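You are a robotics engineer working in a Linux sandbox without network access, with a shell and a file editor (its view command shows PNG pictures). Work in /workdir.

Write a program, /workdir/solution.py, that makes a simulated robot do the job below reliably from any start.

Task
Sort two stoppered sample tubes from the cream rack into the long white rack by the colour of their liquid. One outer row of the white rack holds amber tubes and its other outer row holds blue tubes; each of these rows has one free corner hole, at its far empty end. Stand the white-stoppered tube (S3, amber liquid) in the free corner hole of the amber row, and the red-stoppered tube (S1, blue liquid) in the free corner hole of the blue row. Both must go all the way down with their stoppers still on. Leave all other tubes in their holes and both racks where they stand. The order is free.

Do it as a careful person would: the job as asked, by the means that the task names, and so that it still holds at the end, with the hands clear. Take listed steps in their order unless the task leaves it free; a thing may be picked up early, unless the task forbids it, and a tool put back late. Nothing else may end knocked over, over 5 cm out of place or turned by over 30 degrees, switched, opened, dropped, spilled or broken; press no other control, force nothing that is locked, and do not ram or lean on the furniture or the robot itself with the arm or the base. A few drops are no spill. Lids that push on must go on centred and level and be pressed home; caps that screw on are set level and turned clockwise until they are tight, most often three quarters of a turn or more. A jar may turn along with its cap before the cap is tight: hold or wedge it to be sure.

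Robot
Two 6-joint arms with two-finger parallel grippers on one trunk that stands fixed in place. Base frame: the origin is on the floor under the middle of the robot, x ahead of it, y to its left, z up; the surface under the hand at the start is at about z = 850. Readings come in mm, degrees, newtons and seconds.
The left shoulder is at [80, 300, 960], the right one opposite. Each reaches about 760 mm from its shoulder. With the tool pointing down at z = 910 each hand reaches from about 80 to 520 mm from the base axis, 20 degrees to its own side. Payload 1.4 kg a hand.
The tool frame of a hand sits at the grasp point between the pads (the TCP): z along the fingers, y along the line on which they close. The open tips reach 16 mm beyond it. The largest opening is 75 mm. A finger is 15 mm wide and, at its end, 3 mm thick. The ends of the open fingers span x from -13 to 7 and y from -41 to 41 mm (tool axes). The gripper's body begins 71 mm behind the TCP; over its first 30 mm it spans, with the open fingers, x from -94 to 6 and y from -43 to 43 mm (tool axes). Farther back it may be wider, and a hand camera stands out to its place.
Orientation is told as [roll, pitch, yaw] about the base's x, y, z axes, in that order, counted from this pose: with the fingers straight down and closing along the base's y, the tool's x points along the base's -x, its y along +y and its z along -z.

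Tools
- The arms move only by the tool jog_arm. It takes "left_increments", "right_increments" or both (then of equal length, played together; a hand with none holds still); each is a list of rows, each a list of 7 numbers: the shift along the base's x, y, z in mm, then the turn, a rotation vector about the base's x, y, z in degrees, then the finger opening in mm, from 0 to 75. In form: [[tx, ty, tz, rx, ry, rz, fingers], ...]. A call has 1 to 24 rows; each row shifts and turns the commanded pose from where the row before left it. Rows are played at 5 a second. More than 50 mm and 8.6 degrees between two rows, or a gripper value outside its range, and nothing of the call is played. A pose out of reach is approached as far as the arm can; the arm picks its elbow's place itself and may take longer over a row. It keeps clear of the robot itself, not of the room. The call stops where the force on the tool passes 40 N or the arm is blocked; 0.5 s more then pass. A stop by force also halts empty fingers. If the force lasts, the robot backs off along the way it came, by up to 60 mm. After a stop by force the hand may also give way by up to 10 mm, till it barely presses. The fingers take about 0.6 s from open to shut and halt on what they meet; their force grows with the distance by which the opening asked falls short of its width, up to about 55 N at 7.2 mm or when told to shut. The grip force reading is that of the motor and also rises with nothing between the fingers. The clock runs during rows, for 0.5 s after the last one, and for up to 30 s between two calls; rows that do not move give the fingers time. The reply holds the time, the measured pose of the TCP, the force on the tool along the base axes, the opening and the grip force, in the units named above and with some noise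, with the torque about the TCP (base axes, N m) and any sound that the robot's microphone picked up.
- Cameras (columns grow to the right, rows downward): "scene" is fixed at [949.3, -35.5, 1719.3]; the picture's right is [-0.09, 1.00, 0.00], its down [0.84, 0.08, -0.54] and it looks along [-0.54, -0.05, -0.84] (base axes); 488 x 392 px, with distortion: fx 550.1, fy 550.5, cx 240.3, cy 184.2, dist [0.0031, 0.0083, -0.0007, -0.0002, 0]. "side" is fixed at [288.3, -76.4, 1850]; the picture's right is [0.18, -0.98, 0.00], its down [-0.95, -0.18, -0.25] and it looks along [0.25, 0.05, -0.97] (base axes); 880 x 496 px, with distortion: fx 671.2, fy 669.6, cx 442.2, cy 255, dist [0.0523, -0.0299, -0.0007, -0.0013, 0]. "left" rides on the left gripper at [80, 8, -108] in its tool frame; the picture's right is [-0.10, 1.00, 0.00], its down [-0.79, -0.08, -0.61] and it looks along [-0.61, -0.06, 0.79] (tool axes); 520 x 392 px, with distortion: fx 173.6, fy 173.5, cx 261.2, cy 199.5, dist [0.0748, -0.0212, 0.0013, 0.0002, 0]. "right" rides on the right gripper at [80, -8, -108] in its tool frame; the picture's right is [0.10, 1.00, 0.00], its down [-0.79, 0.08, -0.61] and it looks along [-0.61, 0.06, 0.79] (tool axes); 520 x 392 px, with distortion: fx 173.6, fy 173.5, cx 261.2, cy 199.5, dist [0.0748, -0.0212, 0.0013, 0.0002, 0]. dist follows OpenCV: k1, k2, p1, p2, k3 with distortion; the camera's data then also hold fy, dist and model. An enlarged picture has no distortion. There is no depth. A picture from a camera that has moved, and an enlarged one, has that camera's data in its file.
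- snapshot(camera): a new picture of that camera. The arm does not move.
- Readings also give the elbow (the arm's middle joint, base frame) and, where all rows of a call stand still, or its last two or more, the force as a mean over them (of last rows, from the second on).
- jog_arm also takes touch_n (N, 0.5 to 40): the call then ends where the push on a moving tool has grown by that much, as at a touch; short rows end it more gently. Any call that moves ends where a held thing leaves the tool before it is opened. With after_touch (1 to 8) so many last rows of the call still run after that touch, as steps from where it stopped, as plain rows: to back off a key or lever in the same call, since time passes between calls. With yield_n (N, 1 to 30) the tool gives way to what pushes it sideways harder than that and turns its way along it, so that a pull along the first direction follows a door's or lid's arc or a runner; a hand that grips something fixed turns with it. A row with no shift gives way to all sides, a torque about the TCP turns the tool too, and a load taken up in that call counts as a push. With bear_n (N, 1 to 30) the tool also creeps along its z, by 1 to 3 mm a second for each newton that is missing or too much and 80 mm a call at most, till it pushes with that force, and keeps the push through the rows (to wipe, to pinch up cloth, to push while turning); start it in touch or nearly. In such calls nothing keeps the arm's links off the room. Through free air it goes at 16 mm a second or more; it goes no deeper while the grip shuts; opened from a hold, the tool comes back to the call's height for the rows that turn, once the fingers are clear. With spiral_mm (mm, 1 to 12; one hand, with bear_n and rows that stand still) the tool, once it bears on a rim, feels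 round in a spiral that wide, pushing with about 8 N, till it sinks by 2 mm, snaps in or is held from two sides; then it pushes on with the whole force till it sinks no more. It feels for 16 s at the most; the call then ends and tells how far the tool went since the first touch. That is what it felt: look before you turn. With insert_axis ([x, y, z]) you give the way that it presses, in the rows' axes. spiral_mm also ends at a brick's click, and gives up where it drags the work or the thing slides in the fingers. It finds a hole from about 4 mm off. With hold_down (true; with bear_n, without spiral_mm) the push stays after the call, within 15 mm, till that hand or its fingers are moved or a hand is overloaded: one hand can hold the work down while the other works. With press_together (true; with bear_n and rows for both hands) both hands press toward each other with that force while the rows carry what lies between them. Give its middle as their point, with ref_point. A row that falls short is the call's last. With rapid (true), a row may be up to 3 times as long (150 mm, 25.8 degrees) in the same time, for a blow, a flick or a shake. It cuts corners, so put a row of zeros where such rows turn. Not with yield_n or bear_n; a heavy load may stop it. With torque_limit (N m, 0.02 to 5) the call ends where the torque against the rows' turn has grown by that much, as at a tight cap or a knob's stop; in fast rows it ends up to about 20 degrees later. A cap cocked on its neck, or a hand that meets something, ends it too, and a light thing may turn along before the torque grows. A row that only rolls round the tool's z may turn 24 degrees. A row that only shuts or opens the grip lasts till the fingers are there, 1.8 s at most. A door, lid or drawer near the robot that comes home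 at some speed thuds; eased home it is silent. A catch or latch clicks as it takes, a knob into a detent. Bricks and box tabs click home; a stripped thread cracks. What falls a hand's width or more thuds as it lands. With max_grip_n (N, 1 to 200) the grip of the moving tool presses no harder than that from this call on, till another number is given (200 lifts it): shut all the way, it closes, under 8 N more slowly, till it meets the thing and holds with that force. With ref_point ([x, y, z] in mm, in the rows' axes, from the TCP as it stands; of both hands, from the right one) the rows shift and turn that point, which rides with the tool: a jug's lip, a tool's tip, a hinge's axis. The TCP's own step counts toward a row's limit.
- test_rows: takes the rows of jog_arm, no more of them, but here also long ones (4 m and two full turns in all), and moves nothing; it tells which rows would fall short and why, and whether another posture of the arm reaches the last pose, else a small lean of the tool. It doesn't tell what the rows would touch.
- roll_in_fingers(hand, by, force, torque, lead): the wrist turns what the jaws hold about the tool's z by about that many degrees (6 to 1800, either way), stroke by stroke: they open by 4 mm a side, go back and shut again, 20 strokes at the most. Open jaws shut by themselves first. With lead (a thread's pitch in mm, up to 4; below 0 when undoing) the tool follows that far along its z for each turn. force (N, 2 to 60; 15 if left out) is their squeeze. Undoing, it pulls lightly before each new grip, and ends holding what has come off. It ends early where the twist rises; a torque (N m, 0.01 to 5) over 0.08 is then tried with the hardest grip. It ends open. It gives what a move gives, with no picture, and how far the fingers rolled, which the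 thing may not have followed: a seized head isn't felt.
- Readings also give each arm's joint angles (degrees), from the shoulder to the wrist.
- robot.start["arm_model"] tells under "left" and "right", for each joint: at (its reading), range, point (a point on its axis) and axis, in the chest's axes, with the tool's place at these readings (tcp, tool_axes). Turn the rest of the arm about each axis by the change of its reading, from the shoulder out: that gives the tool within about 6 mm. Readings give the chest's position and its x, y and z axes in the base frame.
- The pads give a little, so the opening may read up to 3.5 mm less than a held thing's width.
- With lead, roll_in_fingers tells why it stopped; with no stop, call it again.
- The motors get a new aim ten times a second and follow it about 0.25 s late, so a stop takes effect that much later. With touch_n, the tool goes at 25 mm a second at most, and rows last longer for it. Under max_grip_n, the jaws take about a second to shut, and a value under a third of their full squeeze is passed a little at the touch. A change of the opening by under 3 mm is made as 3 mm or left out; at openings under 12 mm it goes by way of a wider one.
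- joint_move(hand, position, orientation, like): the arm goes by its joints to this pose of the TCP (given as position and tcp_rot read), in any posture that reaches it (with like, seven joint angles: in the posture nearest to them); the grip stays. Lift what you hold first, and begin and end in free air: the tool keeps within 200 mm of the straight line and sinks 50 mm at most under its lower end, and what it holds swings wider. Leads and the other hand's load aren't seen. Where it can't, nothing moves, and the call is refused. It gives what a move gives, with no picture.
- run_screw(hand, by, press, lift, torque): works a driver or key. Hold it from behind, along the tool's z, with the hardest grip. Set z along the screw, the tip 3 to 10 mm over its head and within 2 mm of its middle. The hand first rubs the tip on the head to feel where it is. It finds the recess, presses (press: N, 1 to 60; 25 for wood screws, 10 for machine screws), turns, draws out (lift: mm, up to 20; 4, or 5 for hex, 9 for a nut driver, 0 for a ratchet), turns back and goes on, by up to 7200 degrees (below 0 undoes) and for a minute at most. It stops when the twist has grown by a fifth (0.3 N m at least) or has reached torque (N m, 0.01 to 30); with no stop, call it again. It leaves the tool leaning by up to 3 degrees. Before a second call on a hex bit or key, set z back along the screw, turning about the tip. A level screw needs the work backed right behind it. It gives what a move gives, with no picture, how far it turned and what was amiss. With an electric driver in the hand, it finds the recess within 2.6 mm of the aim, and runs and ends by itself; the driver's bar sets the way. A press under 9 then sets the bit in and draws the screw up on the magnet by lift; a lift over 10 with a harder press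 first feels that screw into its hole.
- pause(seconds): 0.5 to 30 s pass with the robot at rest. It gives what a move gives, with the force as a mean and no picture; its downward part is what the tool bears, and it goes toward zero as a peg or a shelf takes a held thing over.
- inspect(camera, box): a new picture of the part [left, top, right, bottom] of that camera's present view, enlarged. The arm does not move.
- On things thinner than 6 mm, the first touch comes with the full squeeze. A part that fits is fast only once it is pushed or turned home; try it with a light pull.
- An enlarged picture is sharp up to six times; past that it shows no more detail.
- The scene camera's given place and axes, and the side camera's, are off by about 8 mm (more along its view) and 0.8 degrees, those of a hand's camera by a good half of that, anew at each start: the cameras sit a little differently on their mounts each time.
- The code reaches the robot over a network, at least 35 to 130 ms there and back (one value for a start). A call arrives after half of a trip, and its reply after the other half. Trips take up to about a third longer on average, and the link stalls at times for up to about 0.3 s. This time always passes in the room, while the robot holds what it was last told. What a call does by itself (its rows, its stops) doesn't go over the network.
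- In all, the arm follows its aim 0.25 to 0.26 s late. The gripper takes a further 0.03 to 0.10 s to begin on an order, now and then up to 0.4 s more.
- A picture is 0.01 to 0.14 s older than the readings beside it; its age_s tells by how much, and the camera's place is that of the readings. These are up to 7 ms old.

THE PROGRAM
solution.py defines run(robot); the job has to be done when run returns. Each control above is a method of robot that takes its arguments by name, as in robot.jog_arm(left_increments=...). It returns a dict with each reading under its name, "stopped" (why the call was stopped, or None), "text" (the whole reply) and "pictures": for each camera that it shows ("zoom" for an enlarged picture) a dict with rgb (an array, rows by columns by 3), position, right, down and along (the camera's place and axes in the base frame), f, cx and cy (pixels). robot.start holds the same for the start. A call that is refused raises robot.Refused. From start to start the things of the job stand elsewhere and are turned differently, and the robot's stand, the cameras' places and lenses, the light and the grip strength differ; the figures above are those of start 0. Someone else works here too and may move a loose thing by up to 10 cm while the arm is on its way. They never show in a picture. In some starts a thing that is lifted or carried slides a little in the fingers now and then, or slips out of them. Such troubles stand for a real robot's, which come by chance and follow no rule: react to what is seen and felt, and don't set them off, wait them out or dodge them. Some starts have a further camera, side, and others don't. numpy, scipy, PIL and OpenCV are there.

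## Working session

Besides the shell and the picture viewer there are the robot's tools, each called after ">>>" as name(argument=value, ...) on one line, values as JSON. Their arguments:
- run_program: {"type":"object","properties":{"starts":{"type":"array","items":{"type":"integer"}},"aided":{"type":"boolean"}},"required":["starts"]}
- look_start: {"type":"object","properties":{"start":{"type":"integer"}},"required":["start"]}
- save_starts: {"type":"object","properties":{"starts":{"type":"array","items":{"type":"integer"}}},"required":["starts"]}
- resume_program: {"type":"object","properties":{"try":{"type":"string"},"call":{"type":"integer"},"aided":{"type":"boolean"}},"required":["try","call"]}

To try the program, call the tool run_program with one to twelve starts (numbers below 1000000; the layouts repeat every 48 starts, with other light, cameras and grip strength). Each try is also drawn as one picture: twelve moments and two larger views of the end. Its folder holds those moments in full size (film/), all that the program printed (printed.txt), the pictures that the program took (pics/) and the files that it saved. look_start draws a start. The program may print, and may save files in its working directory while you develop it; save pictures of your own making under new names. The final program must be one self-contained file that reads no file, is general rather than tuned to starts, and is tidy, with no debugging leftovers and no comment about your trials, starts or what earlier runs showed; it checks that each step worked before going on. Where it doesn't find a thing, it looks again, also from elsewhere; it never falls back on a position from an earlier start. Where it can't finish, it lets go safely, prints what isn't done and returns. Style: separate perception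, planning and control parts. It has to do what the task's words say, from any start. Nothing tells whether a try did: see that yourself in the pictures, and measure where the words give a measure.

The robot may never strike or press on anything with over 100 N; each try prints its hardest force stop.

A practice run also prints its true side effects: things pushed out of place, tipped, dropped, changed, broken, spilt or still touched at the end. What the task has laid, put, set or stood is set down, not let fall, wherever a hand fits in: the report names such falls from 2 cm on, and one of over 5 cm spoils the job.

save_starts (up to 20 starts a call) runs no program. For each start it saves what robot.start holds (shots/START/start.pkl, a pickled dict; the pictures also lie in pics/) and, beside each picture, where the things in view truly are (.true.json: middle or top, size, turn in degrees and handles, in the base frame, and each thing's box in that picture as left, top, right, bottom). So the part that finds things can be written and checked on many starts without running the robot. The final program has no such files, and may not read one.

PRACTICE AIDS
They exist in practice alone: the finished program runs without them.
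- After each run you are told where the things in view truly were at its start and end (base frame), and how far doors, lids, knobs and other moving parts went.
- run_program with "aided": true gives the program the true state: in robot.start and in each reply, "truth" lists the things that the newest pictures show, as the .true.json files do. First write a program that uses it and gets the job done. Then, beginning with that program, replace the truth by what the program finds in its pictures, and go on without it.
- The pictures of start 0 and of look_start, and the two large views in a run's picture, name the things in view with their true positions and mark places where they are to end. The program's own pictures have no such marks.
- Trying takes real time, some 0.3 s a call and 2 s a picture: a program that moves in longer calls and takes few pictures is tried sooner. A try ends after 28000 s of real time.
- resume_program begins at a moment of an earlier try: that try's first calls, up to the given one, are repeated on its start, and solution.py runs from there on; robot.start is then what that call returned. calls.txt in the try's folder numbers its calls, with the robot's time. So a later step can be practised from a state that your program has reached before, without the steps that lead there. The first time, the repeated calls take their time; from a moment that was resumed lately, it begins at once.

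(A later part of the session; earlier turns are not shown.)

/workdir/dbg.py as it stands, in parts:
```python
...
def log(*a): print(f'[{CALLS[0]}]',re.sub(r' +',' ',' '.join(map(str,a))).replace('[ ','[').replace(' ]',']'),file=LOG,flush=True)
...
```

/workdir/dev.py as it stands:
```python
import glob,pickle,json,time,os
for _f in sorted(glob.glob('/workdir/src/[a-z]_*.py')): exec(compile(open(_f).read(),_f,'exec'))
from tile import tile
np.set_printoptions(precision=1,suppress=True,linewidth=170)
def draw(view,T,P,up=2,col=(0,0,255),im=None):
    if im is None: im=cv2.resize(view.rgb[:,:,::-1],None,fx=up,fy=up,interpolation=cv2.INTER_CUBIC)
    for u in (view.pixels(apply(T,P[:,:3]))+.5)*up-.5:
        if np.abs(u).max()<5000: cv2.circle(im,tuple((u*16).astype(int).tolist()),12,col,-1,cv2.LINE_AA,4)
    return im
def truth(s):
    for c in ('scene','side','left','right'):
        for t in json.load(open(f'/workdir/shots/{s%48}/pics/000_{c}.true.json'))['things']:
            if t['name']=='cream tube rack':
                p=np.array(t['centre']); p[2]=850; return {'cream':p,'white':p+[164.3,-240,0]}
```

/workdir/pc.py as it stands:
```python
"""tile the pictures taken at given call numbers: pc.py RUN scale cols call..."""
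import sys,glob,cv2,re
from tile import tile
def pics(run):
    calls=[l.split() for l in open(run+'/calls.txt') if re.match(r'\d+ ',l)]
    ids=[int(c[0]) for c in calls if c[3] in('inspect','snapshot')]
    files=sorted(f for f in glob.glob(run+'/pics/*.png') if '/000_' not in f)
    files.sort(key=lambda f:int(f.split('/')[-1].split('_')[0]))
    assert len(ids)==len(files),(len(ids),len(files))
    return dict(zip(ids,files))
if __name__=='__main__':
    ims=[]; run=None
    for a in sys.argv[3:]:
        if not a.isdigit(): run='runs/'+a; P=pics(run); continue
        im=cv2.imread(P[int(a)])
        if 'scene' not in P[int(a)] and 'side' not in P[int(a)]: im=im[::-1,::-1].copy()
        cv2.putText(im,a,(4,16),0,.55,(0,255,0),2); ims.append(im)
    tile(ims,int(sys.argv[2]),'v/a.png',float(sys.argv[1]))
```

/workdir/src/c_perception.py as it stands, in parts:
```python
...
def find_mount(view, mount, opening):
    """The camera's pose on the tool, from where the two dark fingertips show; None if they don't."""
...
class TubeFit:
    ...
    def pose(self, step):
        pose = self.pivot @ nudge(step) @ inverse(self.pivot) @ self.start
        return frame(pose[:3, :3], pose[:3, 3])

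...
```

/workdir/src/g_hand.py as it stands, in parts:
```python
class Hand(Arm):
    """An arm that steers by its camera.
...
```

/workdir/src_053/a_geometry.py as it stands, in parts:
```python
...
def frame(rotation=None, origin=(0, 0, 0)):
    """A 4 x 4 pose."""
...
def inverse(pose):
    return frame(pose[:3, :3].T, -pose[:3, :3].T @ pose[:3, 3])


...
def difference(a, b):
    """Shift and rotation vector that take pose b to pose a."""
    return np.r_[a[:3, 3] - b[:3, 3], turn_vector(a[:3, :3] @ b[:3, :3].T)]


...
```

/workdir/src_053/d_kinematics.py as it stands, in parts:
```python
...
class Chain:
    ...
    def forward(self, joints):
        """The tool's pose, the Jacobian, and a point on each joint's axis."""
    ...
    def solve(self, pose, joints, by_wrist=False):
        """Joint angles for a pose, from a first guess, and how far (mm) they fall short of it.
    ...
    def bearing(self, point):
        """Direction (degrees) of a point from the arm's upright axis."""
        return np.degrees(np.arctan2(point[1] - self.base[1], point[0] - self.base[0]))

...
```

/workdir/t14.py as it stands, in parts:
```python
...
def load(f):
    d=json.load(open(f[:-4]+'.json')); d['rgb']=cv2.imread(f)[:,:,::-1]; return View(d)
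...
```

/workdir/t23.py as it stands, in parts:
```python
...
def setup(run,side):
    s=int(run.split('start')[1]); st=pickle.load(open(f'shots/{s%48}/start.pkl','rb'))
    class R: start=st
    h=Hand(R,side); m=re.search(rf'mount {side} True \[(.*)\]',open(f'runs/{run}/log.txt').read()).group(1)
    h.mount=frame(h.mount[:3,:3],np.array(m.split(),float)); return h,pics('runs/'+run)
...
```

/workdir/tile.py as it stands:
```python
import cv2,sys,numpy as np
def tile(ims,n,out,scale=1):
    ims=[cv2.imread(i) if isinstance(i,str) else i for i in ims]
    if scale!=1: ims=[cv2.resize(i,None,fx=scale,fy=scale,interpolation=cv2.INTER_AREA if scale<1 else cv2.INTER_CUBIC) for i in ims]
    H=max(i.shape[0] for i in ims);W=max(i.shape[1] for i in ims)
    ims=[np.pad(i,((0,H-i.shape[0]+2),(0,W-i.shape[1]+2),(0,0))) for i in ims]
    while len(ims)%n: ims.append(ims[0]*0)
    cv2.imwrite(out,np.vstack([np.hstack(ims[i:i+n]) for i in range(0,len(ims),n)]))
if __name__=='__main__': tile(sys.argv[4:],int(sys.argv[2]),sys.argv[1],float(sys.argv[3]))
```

View /workdir/v/a.png

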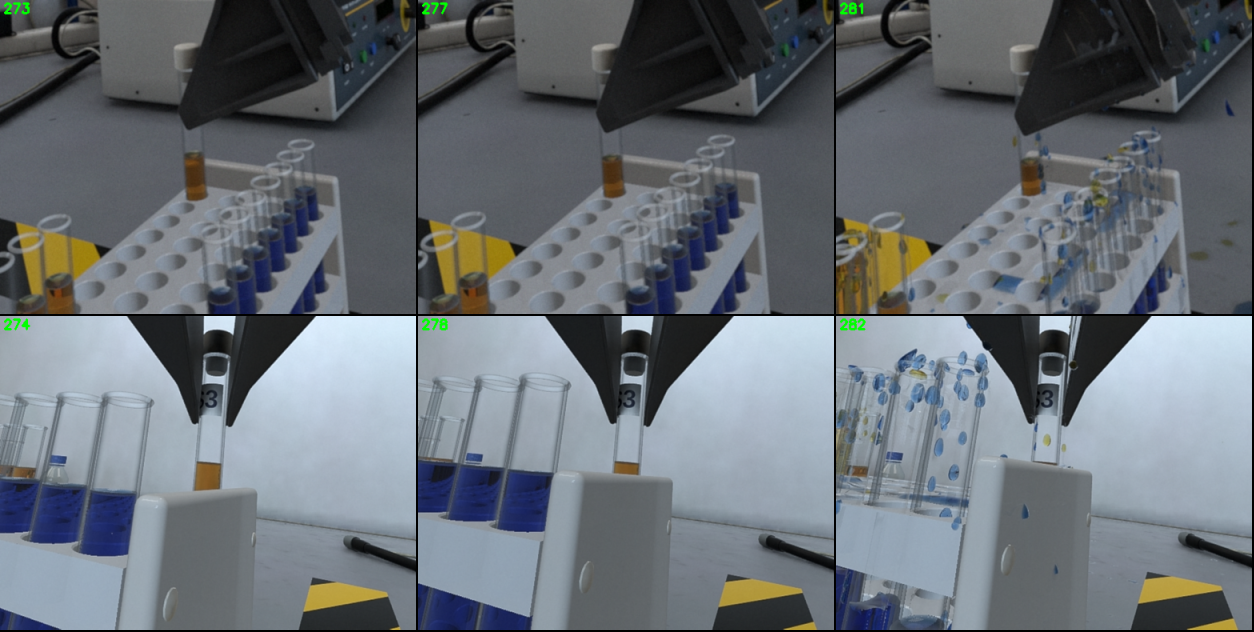

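```bash
cd /workdir && cat > t25.py <<'E'
from t23 import *
np.set_printoptions(precision=2)
run,side=sys.argv[1:3]; h,P=setup(run,side); q=None; last=None
for c in map(int,sys.argv[3:]):
    d=json.load(open(P[c][:-4]+'.json')); T=frame(np.c_[d['right'],d['down'],d['along']],d['position'])@inverse(h.given_mount)
    if q is None: q=np.r_[np.radians(h.chain.bearing(T[:3,3])),h.chain.home[1:3],0,h.chain.home[4:]]
    q2=h.chain.solve(T,q)[0]
    if last is not None: print(c,'dq',np.degrees(q2-q),'dp',T[:3,3]-last[:3,3],'drot',np.degrees(difference(T,last)[3:]))
    else: print(np.degrees(q2)); print((h.chain.forward(q2)[1][:3]*np.radians(1)).round(1))
    q,last=q2,T
E
python t25.py 054_start23 right 250 254 258 262 266 270 274 276 278 280 282
```

```text
[18.4  26.47 84.02 -0.77 89.36  0.98]
[[ -3.3   1.4  -2.5  -2.    1.   -0.2]
 [  9.9   0.5  -0.8  -0.7  -2.7   0.7]
 [  0.  -10.1  -8.1  -3.7  -0.    0. ]]
254 dq [-0.03  0.19  0.15 -0.18 -0.05  0.  ] dp [ 0.29 -0.03 -2.45] drot [-0.03  0.16  0.02]
258 dq [-0.01  0.03  0.62 -0.83  0.01  0.01] dp [ 0.2  -0.09 -2.17] drot [ 0.07 -0.18 -0.02]
262 dq [ 0.04  0.14  0.98 -1.25  0.03  0.02] dp [ 0.01  0.39 -4.72] drot [ 0.05 -0.12  0.01]
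266 dq [ 0.    0.24  1.19 -1.41 -0.02 -0.01] dp [-0.11  0.05 -6.73] drot [-0.    0.01  0.02]
270 dq [-0.05  0.26  0.76 -1.08  0.01  0.01] dp [ 0.52 -0.46 -4.78] drot [ 0.02 -0.05 -0.07]
274 dq [ 0.03  0.23  0.73 -0.62 -0.26 -0.09] dp [-0.93  0.69 -5.86] drot [-0.1   0.32  0.3 ]
276 dq [ 0.    0.23  0.81 -1.19  0.42  0.04] dp [ 0.62 -1.02 -4.37] drot [-0.05 -0.18 -0.41]
278 dq [0. 0. 0. 0. 0. 0.] dp [ 0. -0. -0.] drot [-0.01 -0.   -0.  ]
280 dq [ 0.02  0.05  0.58 -0.6  -0.27 -0.13] dp [-0.76  0.7  -2.85] drot [-0.03  0.01  0.32]
282 dq [-0.01 -0.    0.01 -0.   -0.01 -0.  ] dp [ 0.  -0.1  0. ] drot [0. 0. 0.]
```

```bash
cd /workdir && grep -v "  tube" runs/054_start19/log.txt | awk '/>> pick/{n++} n>=1' | cut -c1-150 | sed 's/ aim / a/; s/ in \[/ i[/' | sed -n '8,75p'
```

```text
[41] l cream [0.84] grip pt [0.4 -0.5 72.1] pitch 69.6 lead [-1.1 1. -6.2] w 29.0 spare 330 
[42] GRIP 11.8 10.1
[43] << pick None
[45] C 11.0 g dz 14.4 z -40.8 off [0.4 0.5] g [0.8 0.4] tip [0.4 0.5] a[0 0] i[-10. 0.7 83.2] sp 324 None [74]
[47] C 11.0 g dz 10.7 z -30.1 off [0.2 0.2] g [0.5 0.1] tip [0.2 0.3] a[0 0] i[-10. 0.7 83.2] sp 317 None [83]
[49] C 11.0 g dz 10.7 z -19.5 off [0.6 0.4] g [0.8 0.3] tip [0.5 0.4] a[0 0] i[-10. 0.7 83.2] sp 310 None [73]
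[51] C 11.0 g dz 11.1 z -8.6 off [0.3 -0.7] g [0.3 -0.9] tip [0.3 -0.6] a[0 0] i[-10. 0.7 83.2] sp 301 None [80]
[53] C 11.0 g dz 10.2 z 1.5 off [0.1 0.7] g [-0. 0.5] tip [0.1 0.7] a[0 0] i[-10. 0.7 83.2] sp 294 None [82]
[55] C 11.0 g dz 10.9 z 12.6 off [-0.6 -0.6] g [-0.3 -0.7] tip [-0.6 -0.6] a[0 0] i[-10. 0.7 83.2] sp 287 None [84]
[55] << draw_out None
[55] >> place
[58] l white [0.59, 0.89] tip [-156.2 74.5 77.3] lean [29.6 -14.1] lead [1.4 -1.8 -6.] w 11.8 spare 20 place [624.5 -52. 850.] tilt [1.1 0.2 0.]
[61] held 69.3 [-10.9 1.2 83.] z 1104 11.8 9.5
[64] r white [0.65, 0.94] grip pt [-147.9 -109.8 216.] pitch 54.4 lead [-0.6 1.6 -4.5] w 75.0 spare 51 place [629.6 -45.7 848.9] tilt [-0.5 1.2 0.]
[64] placing left 7 p69 a0 now 69 spare 110 rel 14
[64] >> align
[66] l white [0.99] tip [-69. 25.5 59.1] lean [11.6 -4.9] lead [-1.2 1.3 5.4] w 11.4 spare 70 
[68] held 69.6 [-10.4 1.2 83.2] z 1096 11.4 8.3
[70] l white [1.02] tip [-0.6 -0.7 49.9] lean [0.3 -0.1] lead [2.9 2.4 -8.7] w 11.4 spare 85 
[72] l white [0.99] tip [0.4 -1.1 36.6] lean [-0.2 0.2] lead [1.9 0.9 -9.4] w 11.4 spare 94 
[74] l white [0.97] tip [-1.1 -0.3 21.8] lean [0. 0.1] lead [1.9 0.9 -7.8] w 11.4 spare 102 
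[74] << align None
[74] placing left 6 p70 a0 now 70 spare 109 rel 13
[81] M -6.0 g dz -4.9 z 16.5 off [-1.3 0.4] g [-0.7 0.6] tip [-1.3 0.4] a[0 0] i[-9.5 1.1 83.6] sp 103 [67. 83.] [97 91]
[85] M -6.0 g dz -7.2 z 9.5 off [-0.2 -1.] g [-0.2 -0.5] tip [-0.2 -1.] a[0 0] i[-9.8 1.2 83.3] sp 108 [76. 89.] [93 90]
[89] M -4.3 g dz -2.9 z 6.9 off [0.6 0.8] g [0.7 1.] tip [0.6 0.8] a[0 0] i[-9.8 1.2 83.3] sp 108 [78. 88.] [91 90]
[93] M -3.3 g dz -4.5 z 2.6 off [-0.6 -1.5] g [-0.1 -1.1] tip [-0.7 -1.5] a[0 0] i[-10.2 1.3 83.1] sp 111 [72. 88.] [91 88]
[97] M 1.0 g dz 0.7 z 2.3 off [0.1 0.5] g [0.4 0.3] tip [0.1 0.5] a[0 0] i[-10.4 1.4 83.1] sp 111 [74. 93.] [91 88]
[97] << hover None
[101] M -3.6 g dz -2.7 z 0.8 off [0.4 0.6] g [0.9 0.3] tip [0.4 0.6] a[0. 0.] i[-10.3 1.3 83.1] sp 112 [70. 91.] [91 88]
[105] M -2.9 g dz -3.7 z -3.6 off [0.2 0.2] g [0.2 0.] tip [0.1 0.2] a[0. 0.] i[-10.4 1.3 83.1] sp 116 [76. 90.] [91 89]
[109] M -2.2 g dz -1.4 z -4.1 off [0.3 0.2] g [0.2 0.] tip [0.2 0.2] a[0. 0.] i[-10.6 1.4 83.] sp 117 [76. 90.] [94 89]
[113] M -2.2 - dz -2.0 z -6.3 off [-0.2 0.3] g [-0. 0.1] tip [-0.3 0.3] a[0. 0.] i[-10.5 1.3 83.] sp 117 [81. 95.] [93 88]
[117] M -2.2 g dz -1.4 z -7.7 off [0.1 0.4] g [0.2 0.1] tip [-0.1 0.3] a[0. 0.] i[-10.6 1.3 83.] sp 118 [79. 94.] [94 88]
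[117] << descend True
[121] M -6.0 g dz -5.5 z -13.3 off [-0.4 0.6] g [-0.3 0.4] tip [-0.6 0.5] a[0. 0.] i[-10.5 1.3 83.] sp 120 [79. 94.] [95 88]
[125] M -6.0 g dz -5.9 z -18.9 off [-0.2 0.6] g [-0.1 0.4] tip [-0.3 0.6] a[0. 0.] i[-10.5 1.3 83.] sp 123 [78. 85.] [92 87]
[129] M -6.0 g dz -5.0 z -23.6 off [0.7 0.] g [0.4 -0.] tip [0.7 0.] a[0. 0.] i[-10.5 1.3 83.] sp 127 [70. 88.] [94 87]
[133] M -6.0 g dz 0.6 z -22.8 off [1.3 -0.4] g [0.4 -0.2] tip [1. -0.4] a[0. 0.] i[-10.1 1.3 83.] sp 128 [78. 85.] [93 87]
[137] M -6.0 - dz 0.6 z -22.1 off [2.9 -1.] g [1.1 -0.6] tip [2.3 -1.1] a[0. 0.] i[-10. 1.3 83.3] sp 129 [77. 81.] [94 87]
[137] << descend False
[141] M 6.0 g dz 1.1 z -22.1 off [0.7 0.3] g [-0.7 0.7] tip [-0. 0.1] a[0 0] i[-10. 1.2 83.4] sp 129 [69. 82.] [93 87]
[145] M 6.0 g dz 1.2 z -21.0 off [-1.4 0.6] g [-1.2 0.4] tip [-2. 0.5] a[0 0] i[-10.7 1.3 83.] sp 124 [65. 80.] [87 86]
[149] M 6.0 g dz 3.1 z -17.9 off [-1.3 1.2] g [-0.7 0.9] tip [-1.7 1.2] a[0 0] i[-10.9 1.4 83.] sp 121 [74. 84.] [95 87]
[153] M 6.0 g dz 3.5 z -14.8 off [-1.3 0.8] g [-0.4 0.5] tip [-1.4 0.6] a[0 0] i[-10.9 1.4 83.] sp 119 [74. 89.] [93 87]
[157] M 6.0 g dz 5.4 z -9.5 off [-0.6 0.8] g [-0.1 0.3] tip [-0.5 0.6] a[0 0] i[-10.9 1.4 83.] sp 117 [80. 94.] [93 87]
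[161] M 6.0 g dz 4.6 z -5.1 off [-0.7 -0.4] g [-0.2 -0.4] tip [-0.4 -0.7] a[0 0] i[-11. 1.5 83.] sp 116 [81. 93.] [91 88]
[165] M 6.0 g dz 5.4 z 0.7 off [1.3 0.3] g [1. 0.4] tip [1.3 0.3] a[0 0] i[-10.7 1.4 83.1] sp 114 [73. 89.] [92 88]
[169] M 6.0 g dz 8.3 z 9.0 off [-0.1 -1.2] g [-0.8 -0.7] tip [-0. -1.3] a[0 0] i[-10.6 1.3 83.2] sp 110 [73. 90.] [91 90]
[169] << draw_out None
[173] M 12.0 g dz 11.2 z 20.2 off [1.1 0.3] g [0.3 0.6] tip [1.2 0.3] a[0 0] i[-10.5 1.4 83.2] sp 104 [81. 87.] [98 90]
[180] M -6.0 g dz -3.2 z 17.5 off [0.8 -0.8] g [0.7 -0.5] tip [0.8 -0.8] a[0 0] i[-10.4 1.2 83.1] sp 104 [70. 85.] [97 90]
[184] M -6.0 g dz -7.7 z 9.4 off [-0.3 1.6] g [-0.4 1.4] tip [-0.3 1.6] a[0 0] i[-10.3 1.3 83.3] sp 108 [78. 91.] [93 90]
[188] M -1.0 g dz -2.4 z 7.1 off [-0.8 0.5] g [-0.6 0.4] tip [-0.8 0.5] a[0 0] i[-10.1 1.2 83.3] sp 108 [77. 89.] [91 89]
[192] M -3.3 g dz -2.2 z 5.1 off [0.1 0.2] g [-0.1 0.1] tip [0.1 0.2] a[0 0] i[-10.1 1.3 83.3] sp 109 [76. 88.] [92 88]
[196] M -2.6 g dz -1.4 z 3.7 off [-0.1 0.3] g [-0.1 0.1] tip [-0.1 0.4] a[0 0] i[-10.1 1.3 83.2] sp 110 [73. 88.] [90 89]
[200] M -2.0 g dz -3.1 z 0.6 off [-0.3 0.4] g [0.2 -0.1] tip [-0.4 0.4] a[0 0] i[-10.4 1.4 83.1] sp 111 [69. 91.] [90 88]
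[200] << hover None
[204] M -2.8 g dz -1.4 z -1.1 off [0.9 1.1] g [0.9 0.8] tip [0.9 1.2] a[0. 0.] i[-10.7 1.4 83.1] sp 113 [72. 92.] [92 88]
[208] M -2.2 g dz -3.4 z -4.5 off [0.4 0.5] g [0.3 0.3] tip [0.3 0.5] a[0. 0.] i[-10.6 1.4 83.1] sp 116 [80. 92.] [90 88]
[212] M -2.2 g dz -2.0 z -5.9 off [-0.1 -0.6] g [-0.2 -0.7] tip [-0.2 -0.6] a[0. 0.] i[-10.5 1.3 83.1] sp 117 [81. 94.] [92 87]
[216] M -2.2 g dz -1.7 z -7.4 off [0.1 -0.2] g [0.2 -0.2] tip [-0.1 -0.3] a[0. 0.] i[-10.6 1.3 83.1] sp 117 [78. 96.] [92 88]
[216] << descend True
[220] M -6.0 g dz -5.3 z -12.6 off [-0.7 -0.4] g [-0.5 -0.4] tip [-0.7 -0.6] a[0. 0.] i[-10.8 1.4 83.1] sp 120 [79. 95.] [93 87]
[224] M -6.0 g dz -4.9 z -17.6 off [-0.8 -0.6] g [-0.7 -0.5] tip [-0.9 -0.8] a[0. 0.] i[-10.6 1.3 83.1] sp 123 [82. 84.] [84 87]
[228] M -6.0 g dz -7.4 z -26.5 off [-0.5 0.8] g [-0.3 0.7] tip [-0.5 0.7] a[0. 0.] i[-10.6 1.4 84.5] sp 125 [80. 88.] [93 87]
[229] SLOW 35.008493185043335
[232] M -5.9 g dz 0.5 z -25.8 off [0.6 -0.8] g [0.3 -0.8] tip [0.6 -1.] a[0. 0.] i[-10.4 1.3 84.5] sp 126 [74. 88.] [91 87]
```

```bash
cd /workdir && grep -h "contents\|glass \[" runs/054_start19/log.txt | head -3; grep -h contents runs/05[034]_*/log.txt | sed 's/.*contents//' | sed 's/\.0//g' | sort | uniq -c; python pc.py 0.8 3 054_start19 132 136 137; ls runs/054_start19/film
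```

```text
[23] glass [0.02, 0.74, 0.48, 0.67, -0.02, 0.19, 0.5, 0.19, 0.6, -0.02, -0.06, 0.64]
[23] glass [0.36, 0.66, 0.16, 0.6, 0.14, -0.09, 0.6, 0.21, 0.46, 0.24, 0.02, 0.33]
[23] contents [[-13.0, -39.0], [-13.0, 13.0], [13.0, -65.0], [13.0, -13.0]] {0: [13.0, -65.0], 1: [13.0, -13.0]}
      1  [[-13, -39], [-13, 13], [13, -65], [13, -13], [13, 65]] {0: [13, -65], 1: [13, -13]}
      1  [[-13, -39], [-13, 13], [13, -65], [13, -13]] {0: [13, -65], 1: [13, -13]}
     27  [[-13, -65], [-13, 13], [-13, 65], [13, -13], [13, 39]] {0: [-13, 65], 1: [-13, 13]}
      2  [[-13, -65], [-13, 13], [13, -13], [13, 39]] {1: [-13, 13]}
      6  [[-13, -65], [13, -13], [13, 39]] {}
00_0s.png
01_24s.png
02_64s.png
03_88s.png
04_124s.png
05_158s.png
06_221s.png
07_274s.png
08_376s.png
09_464s.png
10_610s.png
11_652s.png
```

View /workdir/runs/054_start19/film.png

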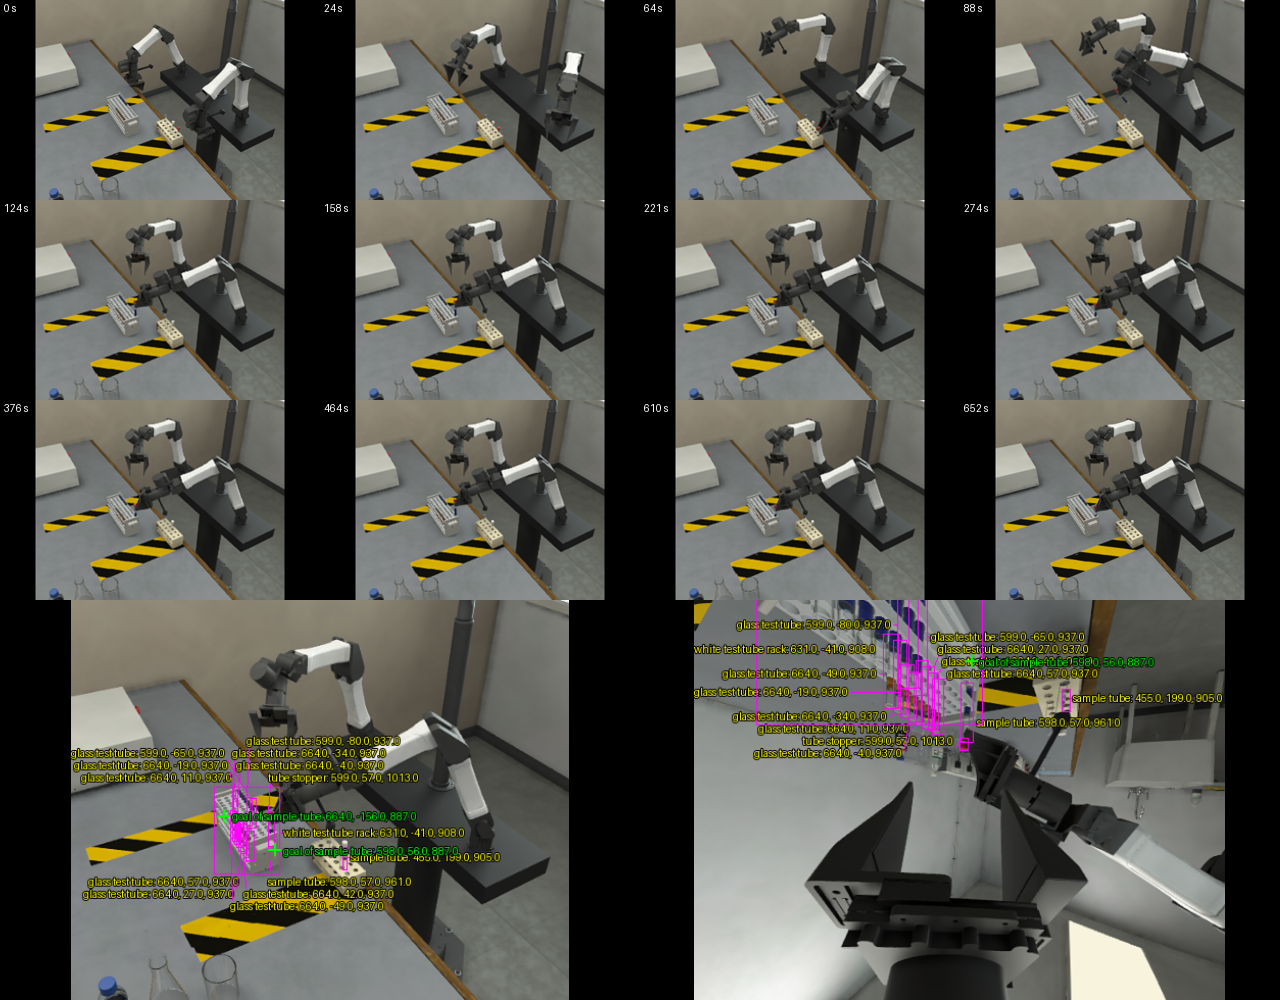

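```bash
cd /workdir && cat > t26.py <<'E'
import glob,re,numpy as np
T=[];F=[]
for f in sorted(glob.glob('runs/0[45]*/log.txt')):
    L=[l for l in open(f) if ' glass [' in l][:2]
    if len(L)<2: continue
    a,b=[np.array(eval(l.split('glass')[1])) for l in L]; m=np.minimum(a,b); mean=(a+b)/2
    t=np.zeros(12,bool); t[[0,3,5,8,10]]=True
    if m[t].sum()<m[t[::-1]].sum(): t=t[::-1]
    T+=list(zip(m[t],mean[t])); F+=list(zip(m[~t],mean[~t]))
T,F=np.array(T),np.array(F); print(len(T)//5)
for k in (0,1): print(np.sort(T[:,k])[:12].round(2),np.sort(F[:,k])[-14:].round(2))
E
python t26.py; grep -v "  tube" runs/054_start20/log.txt | awk '/>> pick/{n++} n>=2' | cut -c1-130 | sed 's/ aim / a/; s/ in \[/ i[/' | head -62
```

```text
54
[0.3  0.32 0.33 0.33 0.33 0.34 0.34 0.36 0.36 0.36 0.36 0.37] [0.24 0.24 0.24 0.24 0.24 0.24 0.24 0.26 0.27 0.27 0.28 0.32 0.33 0.33]
[0.39 0.4  0.4  0.42 0.42 0.42 0.42 0.44 0.45 0.45 0.46 0.46] [0.33 0.33 0.34 0.34 0.34 0.34 0.34 0.34 0.34 0.36 0.36 0.36 0.37 0.4 ]
[187] >> pick
[189] r cream [0.94] grip pt [-2.1 0.3 149.2] pitch 67.3 lead [-2.4 0.7 -8.4] w 44.0 spare 98 
[191] r cream [0.89] grip pt [-0.3 0.2 124.5] pitch 69.9 lead [-2.7 0. -8.1] w 44.0 spare 117 
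[193] r cream [0.83] grip pt [0. 0.1 104.2] pitch 69.9 lead [-1. -1.7 -8.4] w 29.1 spare 125 
[195] r cream [0.78] grip pt [-0.5 -0.1 87.8] pitch 69.8 lead [-1.2 -1.6 -7.1] w 29.1 spare 130 
[197] r cream [0.76] grip pt [0.3 -0.3 79.2] pitch 69.8 lead [-2.1 -1.3 -7.8] w 29.1 spare 133 
[199] r cream [0.8] grip pt [-0.2 -0.1 73.7] pitch 69.8 lead [-2. -1.5 -8.5] w 29.1 spare 135 
[200] GRIP 12.9 8.9
[202] r cream [0.79] grip pt [-0.1 1.1 71.3] pitch 70.0 lead [-2.2 -1.6 -8.2] w 27.9 spare 137 
[204] r cream [0.77] grip pt [-0.2 1.1 70.2] pitch 69.9 lead [-1.6 -2.2 -9.2] w 27.9 spare 137 
[206] r cream [0.78] grip pt [0. 1. 69.8] pitch 70.0 lead [-1.2 -2.3 -8.8] w 27.9 spare 137 
[207] GRIP 12.9 4.9
[209] r cream [0.78] grip pt [0.1 1.3 69.2] pitch 69.9 lead [-0.7 -2. -7.5] w 26.9 spare 136 
[210] GRIP 12.8 9.1
[212] r cream [0.79] grip pt [0.2 1.2 69.] pitch 69.9 lead [-0.8 -2. -7.3] w 28.7 spare 136 
[213] GRIP 12.8 9.8
[215] r cream [0.78] grip pt [0.4 1.5 68.9] pitch 69.9 lead [-1.2 -2.3 -8.9] w 27.7 spare 137 
[217] r cream [0.78] grip pt [0.9 1. 69.6] pitch 70.1 lead [-0.6 -1.9 3.2] w 27.7 spare 137 
[218] GRIP 12.8 9.7
[220] r cream [0.79] grip pt [0.9 1.1 69.6] pitch 70.1 lead [-0.7 -1.7 3.2] w 28.7 spare 137 
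[222] r cream [0.78] grip pt [0.5 1.1 69.2] pitch 70.2 lead [-0.5 -1.4 6.5] w 28.7 spare 138 
[223] GRIP 12.8 10.3
[225] r cream [0.77] grip pt [0.5 1. 70.5] pitch 70.4 lead [-0.6 -1.5 6.5] w 27.9 spare 138 
[227] r cream [0.8] grip pt [0.1 0. 68.3] pitch 70.5 lead [-1.5 -2.2 -8.4] w 27.9 spare 139 
[228] GRIP 12.9 6.0
[230] r cream [0.79] grip pt [0.7 1.3 68.2] pitch 70.5 lead [-1.5 -1.7 -7.9] w 27.0 spare 139 
[231] GRIP 12.8 8.8
[233] r cream [0.79] grip pt [0.6 1.2 68.1] pitch 70.5 lead [-0.8 -2.3 -7.8] w 28.7 spare 139 
[234] GRIP 12.8 10.6
[236] r cream [0.8] grip pt [0.8 1.4 67.9] pitch 70.5 lead [-1. -2.2 -8.6] w 26.7 spare 139 
[238] r cream [0.8] grip pt [0.1 0.6 68.6] pitch 70.3 lead [-0.5 -1.9 6.3] w 26.7 spare 139 
[239] GRIP 13.1 6.5
[241] r cream [0.8] grip pt [0.2 0.9 69.3] pitch 70.4 lead [-0.3 -1.8 6.7] w 29.1 spare 139 
[242] GRIP 12.9 10.1
[244] r cream [0.81] grip pt [0.4 1.5 69.3] pitch 70.4 lead [-0.1 -1.7 6.6] w 27.9 spare 139 
[246] r cream [0.79] grip pt [-0.1 0.5 68.6] pitch 70.3 lead [-0.7 -2.2 -3.3] w 27.9 spare 140 
[247] GRIP 12.8 9.9
[249] r cream [0.8] grip pt [0.6 1.6 68.4] pitch 70.3 lead [-0.7 -2.3 -3.4] w 26.9 spare 140 
[249] TROUBLE the fingers don't close lightly on the glass None
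[254] SLOW 45.892268657684326
[257] models [0.9]
[257] search side cream None (array([455.4, 116.7, 849.3]), array([0.1, -0.4, 0.3]))
[259] models [0.89, 0.71, 0.54, 0.66]
[259] search side white None (array([613.4, -119. , 853.5]), array([0. , -0.4, -0.1]))
[264] l cream [0.83, 0.9] grip pt [-43.8 -18.6 146.] pitch 41.9 lead [-1.2 -0.3 3.4] w 26.4 spare 169 place [450.6 115.8 854.4] ti
[267] l cream [0.86, 0.87] grip pt [-48.1 11.1 160.7] pitch 43.0 lead [-0.7 1.3 3.3] w 26.4 spare 162 place [452.4 118.7 852.3] ti
[267] glass [0.56, -0.04, 0.13, 0.51, 0.26, 0.01, 0.1, 0.03, 0.72, 0.14, 0.74, -0.01]
[267] glass [0.45, 0.09, 0.07, 0.44, 0.17, 0.11, -0.1, -0.08, 0.41, 0.1, 0.75, -0.02]
[267] contents [[-13.0, -65.0], [-13.0, 13.0], [13.0, -13.0], [13.0, 39.0]] {1: [-13.0, 13.0]}
[267] plan left 449 (70, 0)
[267] plan right 7 (70, -8)
[273] r cream [0.86, 0.88] grip pt [-84.2 16.1 176.4] pitch 42.4 lead [-0.9 1.6 -7.2] w 26.9 spare 47 place [477.3 117. 839.1] til
[273] plan right 7 (70, -8)
[273] >> pick
[275] r cream [0.94] grip pt [1.4 2.1 148.6] pitch 67.7 lead [-2.7 0.9 -8.5] w 43.9 spare 99 
[277] r cream [0.89] grip pt [-1. -2.2 124.2] pitch 69.7 lead [-2.6 0.1 -8.2] w 43.9 spare 119 
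[279] r cream [0.82] grip pt [-0.5 -1.6 103.2] pitch 69.7 lead [-3.5 0.5 -8.2] w 29.1 spare 127 
[281] r cream [0.82] grip pt [-0.2 0.3 88.4] pitch 70.0 lead [-3.4 0.1 -8.3] w 29.1 spare 133 
[283] r cream [0.77] grip pt [0.3 0.7 78.6] pitch 69.9 lead [-1.3 -2.1 -8.1] w 29.1 spare 136 
[285] r cream [0.81] grip pt [0.4 0.7 72.8] pitch 69.8 lead [-1.2 -1.9 -8.7] w 29.1 spare 137 
[286] GRIP 12.9 9.5
[288] r cream [0.81] grip pt [0.6 1.3 72.5] pitch 69.8 lead [-1.2 -1.9 -8.5] w 27.9 spare 137 
```

```bash
cd /workdir && grep mount runs/054_start20/log.txt; grep -h GRIP runs/05[0-4]_*/log.txt | awk '{print $3}' | sort | uniq -c | tr '\n' ' '; grep GRIP runs/054_start20/log.txt | head -3; python pc.py 1 3 054_start20 199 209 236; ls runs/054_start20/film
```

```text
[3] mount left True [79. 10.2 -110.1]
[6] mount right False [77.2 -7.1 -106.4]
[8] mount right False [77.2 -7.1 -106.4]
[10] mount right False [77.2 -7.1 -106.4]
[12] mount right False [77.2 -7.1 -106.4]
[14] mount right False [77.2 -7.1 -106.4]
      1 10.9       1 11.0       9 11.2      16 11.3       4 11.4      24 11.5       7 11.6      12 11.7      17 11.8      10 11.9       9 12.0       2 12.1       1 12.2      10 12.8      10 12.9       3 13.1 [49] GRIP 11.6 7.2
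[200] GRIP 12.9 8.9
[207] GRIP 12.9 4.9
00_0s.png
01_26s.png
02_48s.png
03_73s.png
04_97s.png
05_116s.png
06_147s.png
07_174s.png
08_220s.png
09_281s.png
10_329s.png
11_402s.png
```

View /workdir/v/a.png

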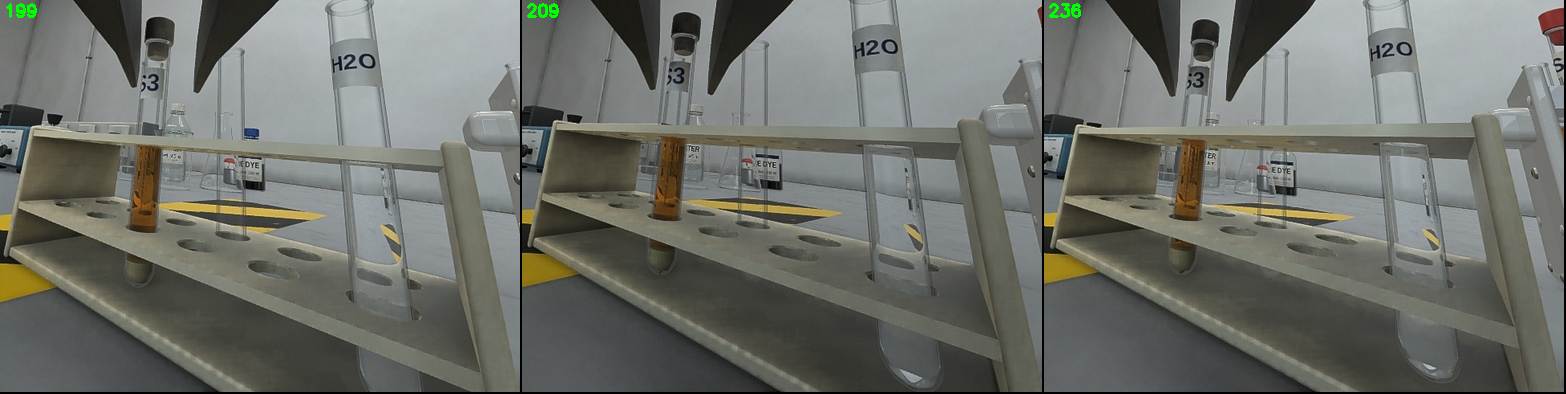

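```bash
cd /workdir && python pc.py 0.8 3 054_start20 3 6 8 10 12 14; grep -c "mount.*False" runs/0[45]*/log.txt | grep -v ":0"; grep -h "mount.*True" runs/05[0-4]*/log.txt | sed 's/.*\[\(.*\)\]/\1/' | awk '{printf "%s,%s,%s ",$1,$2,$3}' | cut -c1-1100
```

```text
runs/054_start20/log.txt:5
77.,7.9,-106.6 82.5,-8.8,-108.1 84.9,9.9,-114.5 86.3,-8.1,-109. 80.1,7.6,-111.5 80.8,-7.9,-110.2 89.5,7.7,-110.5 81.3,-9.4,-109.1 86.1,12.5,-111.8 78.6,-3.8,-109.2 84.2,5.9,-106.4 83.3,-7.,-109.6 80.6,5.2,-107.7 82.9,-10.9,-107.9 81.8,9.2,-112.9 83.6,-6.3,-108.8 84.2,7.9,-108.7 78.3,-7.,-99.3 86.1,6.9,-120.3 77.9,-5.9,-105.7 76.,4.7,-104.1 80.6,-8.7,-109.1 80.5,11.3,-107.6 85.3,-9.9,-121.5 79.9,7.1,-107.3 88.,-8.1,-117.3 77.1,7.4,-103.9 82.,-9.5,-112.9 81.8,9.2,-112.9 83.6,-6.3,-108.8 86.1,6.9,-120.3 77.9,-5.9,-105.7 81.7,8.,-110.8 85.9,-5.1,-108.7 80.5,11.3,-107.6 85.3,-9.9,-121.5 83.2,5.6,-112.1 81.,-3.7,-103.5 77.1,7.4,-103.9 82.,-9.5,-112.9 81.8,9.3,-112.8 83.6,-6.3,-108.8 86.1,6.9,-120.3 77.9,-5.9,-105.7 81.7,8.,-110.8 85.9,-5.1,-108.7 83.2,5.6,-112.1 81.,-3.7,-103.5 80.9,6.9,-111.8 85.1,-9.5,-113.9 79.5,15.1,-107. 80.9,-8.3,-107.6 81.9,6.2,-106.4 75.4,-11.7,-105.1 85.2,13.6,-109. 85.2,-9.1,-116.2 90.1,9.7,-114.5 86.,-6.3,-110. 79.,10.2,-110.1 84.,9.5,-111.2 81.7,-11.2,-108.2 82.6,2.9,-112.1 85.,-8.8,-110.8 83.5,3.9,-106.9 80.,-3.7,-105.2 77.1,7.4,-103.9 82.,-9.5,-112.9 81.7,8.,
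```

View /workdir/v/a.png

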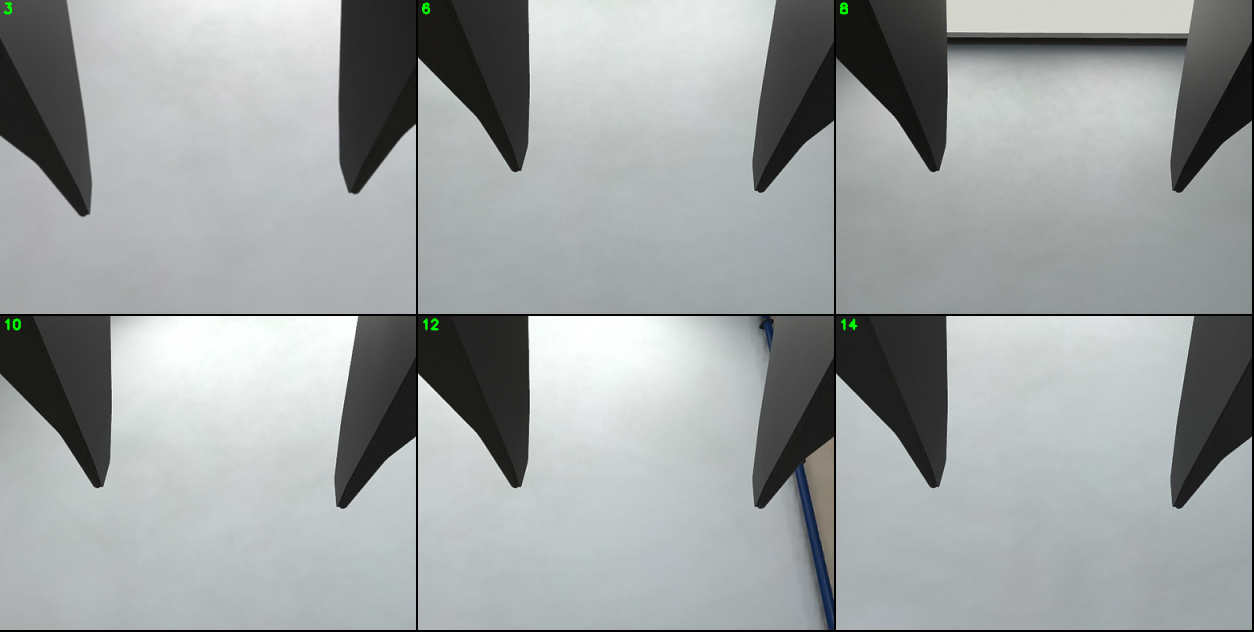

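```bash
cd /workdir && cat > t27.py <<'E'
from t14 import *
import pickle,re
ls=optimize.least_squares
def spy(f,x0,**k):
    r=ls(f,x0,**k); spy.r=r; spy.x0=x0; return r
optimize.least_squares=spy
seen=set(); out=[]
for run in sorted(glob.glob('runs/05*'))+sorted(glob.glob('runs/04[18]*')):
    s=int(run.split('start')[1])
    if s in seen or s>39: continue
    seen.add(s)
    class R: start=pickle.load(open(f'shots/{s}/start.pkl','rb'))
    P=pics(run)
    for side,c in (('left',3),('right',6)):
        h=Hand(R,side); v=load(P[c]); m=find_mount(v,h.mount,75.0)
        out.append((np.abs(spy.r.fun).max()/v.f,*(spy.r.x-spy.x0),s,m is None))
out=np.array(out); np.set_printoptions(precision=4)
print(np.sort(out[:,0])[-10:]); print(np.sort(np.linalg.norm(out[:,1:4],axis=1))[-6:], out[:,1:4].std(0),out[:,1:4].mean(0)); print(out[out[:,5]>0])
E
python t27.py
```

```text
Traceback (most recent call last):
  File "/workdir/t27.py", line 15, in <module>
    h=Hand(R,side); v=load(P[c]); m=find_mount(v,h.mount,75.0)
                           ~^^^
KeyError: 3
```

```bash
cd /workdir && sed -i "s/    seen.add(s)/    if 3 not in pics(run) or 6 not in pics(run): continue\n    seen.add(s)/" t27.py && python t27.py
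```

```text
[0.0018 0.0019 0.0022 0.0024 0.0024 0.0024 0.0024 0.0027 0.003  0.005 ]
[12.5367 12.7946 12.8722 14.4341 16.0972 17.9581] [3.622  2.5953 4.4233] [ 2.6415  0.0687 -1.5741]
[[  0.0004   7.4696  -0.6527 -14.2443  35.       1.    ]
 [  0.0006  13.3346   3.5328 -11.4978  20.       1.    ]]
```

```bash
cd /workdir && cat > t28.py <<'E'
from t14 import *
np.set_printoptions(precision=2)
run=sys.argv[1]; P=pics('runs/'+run); calls=list(map(int,sys.argv[2:]))
V=[load(P[c]) for c in calls]; ref=V[-2]
def rect(v):
    K=lambda v:np.array([[v.f,0,v.centre[0]],[0,v.f,v.centre[1]],[0,0,1]])
    H=K(ref)@ref.pose[:3,:3].T@v.pose[:3,:3]@np.linalg.inv(K(v))
    return cv2.warpPerspective(cv2.cvtColor(v.rgb,cv2.COLOR_RGB2GRAY),H,tuple(ref.size.tolist()),flags=cv2.INTER_CUBIC).astype(np.float32)
a=rect(ref); boxes=eval(os.environ['B'])
for c,v in zip(calls,V):
    b=rect(v); o=[]
    for x0,y0,x1,y1 in boxes:
        r=cv2.matchTemplate(b[y0-8:y1+8,x0-8:x1+8],a[y0:y1,x0:x1],cv2.TM_CCOEFF_NORMED); r=cv2.resize(r,None,fx=10,fy=10,interpolation=cv2.INTER_CUBIC)
        j,i=np.unravel_index(r.argmax(),r.shape); o.append(np.r_[(i-84.5)/10,(j-84.5)/10])
    print(c,np.array(o).ravel(), 'cam',v.pose[:3,3]-ref.pose[:3,3])
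print('px/mm',ref.f/380)
cv2.imwrite('v/a.png',np.hstack([a,rect(V[-1]),np.clip(128+2*(rect(V[-1])-a),0,255)]))
E
B="[(95,170,135,215),(215,120,300,170),(300,40,380,100),(20,260,120,330)]" python t28.py 054_start23 257 261 265 269 273 277 281
```

```text
257 [ 0.25 -0.15  0.35  0.05 -0.35  0.35 -0.45  0.25] cam [-0.2  0.2  0.1]
261 [ 0.25 -0.15  0.55 -0.15 -0.35  0.25 -0.45  0.35] cam [-0.2  0.1  0.1]
265 [ 0.15 -0.15  0.45 -0.15 -0.25  0.15 -0.45  0.35] cam [-0.1  0.1  0.1]
269 [ 0.15  0.05  0.65 -0.05 -0.25  0.25 -0.35  0.55] cam [-0.1  0.1  0. ]
273 [ 0.15  0.15  0.05  0.15 -0.25  0.25 -0.25  0.55] cam [0.  0.1 0. ]
277 [ 0.05 -0.05 -0.05  0.05 -0.05  0.05  0.25 -0.25] cam [0. 0. 0.]
281 [-4.35 -0.75 -1.15  0.15  0.25  0.15  0.35 -0.65] cam [0. 0. 0.]
px/mm 2.106578947368421[ WARN:0@0.453] global loadsave.cpp:1063 imwrite_ Unsupported depth image for selected encoder is fallbacked to CV_8U.
```

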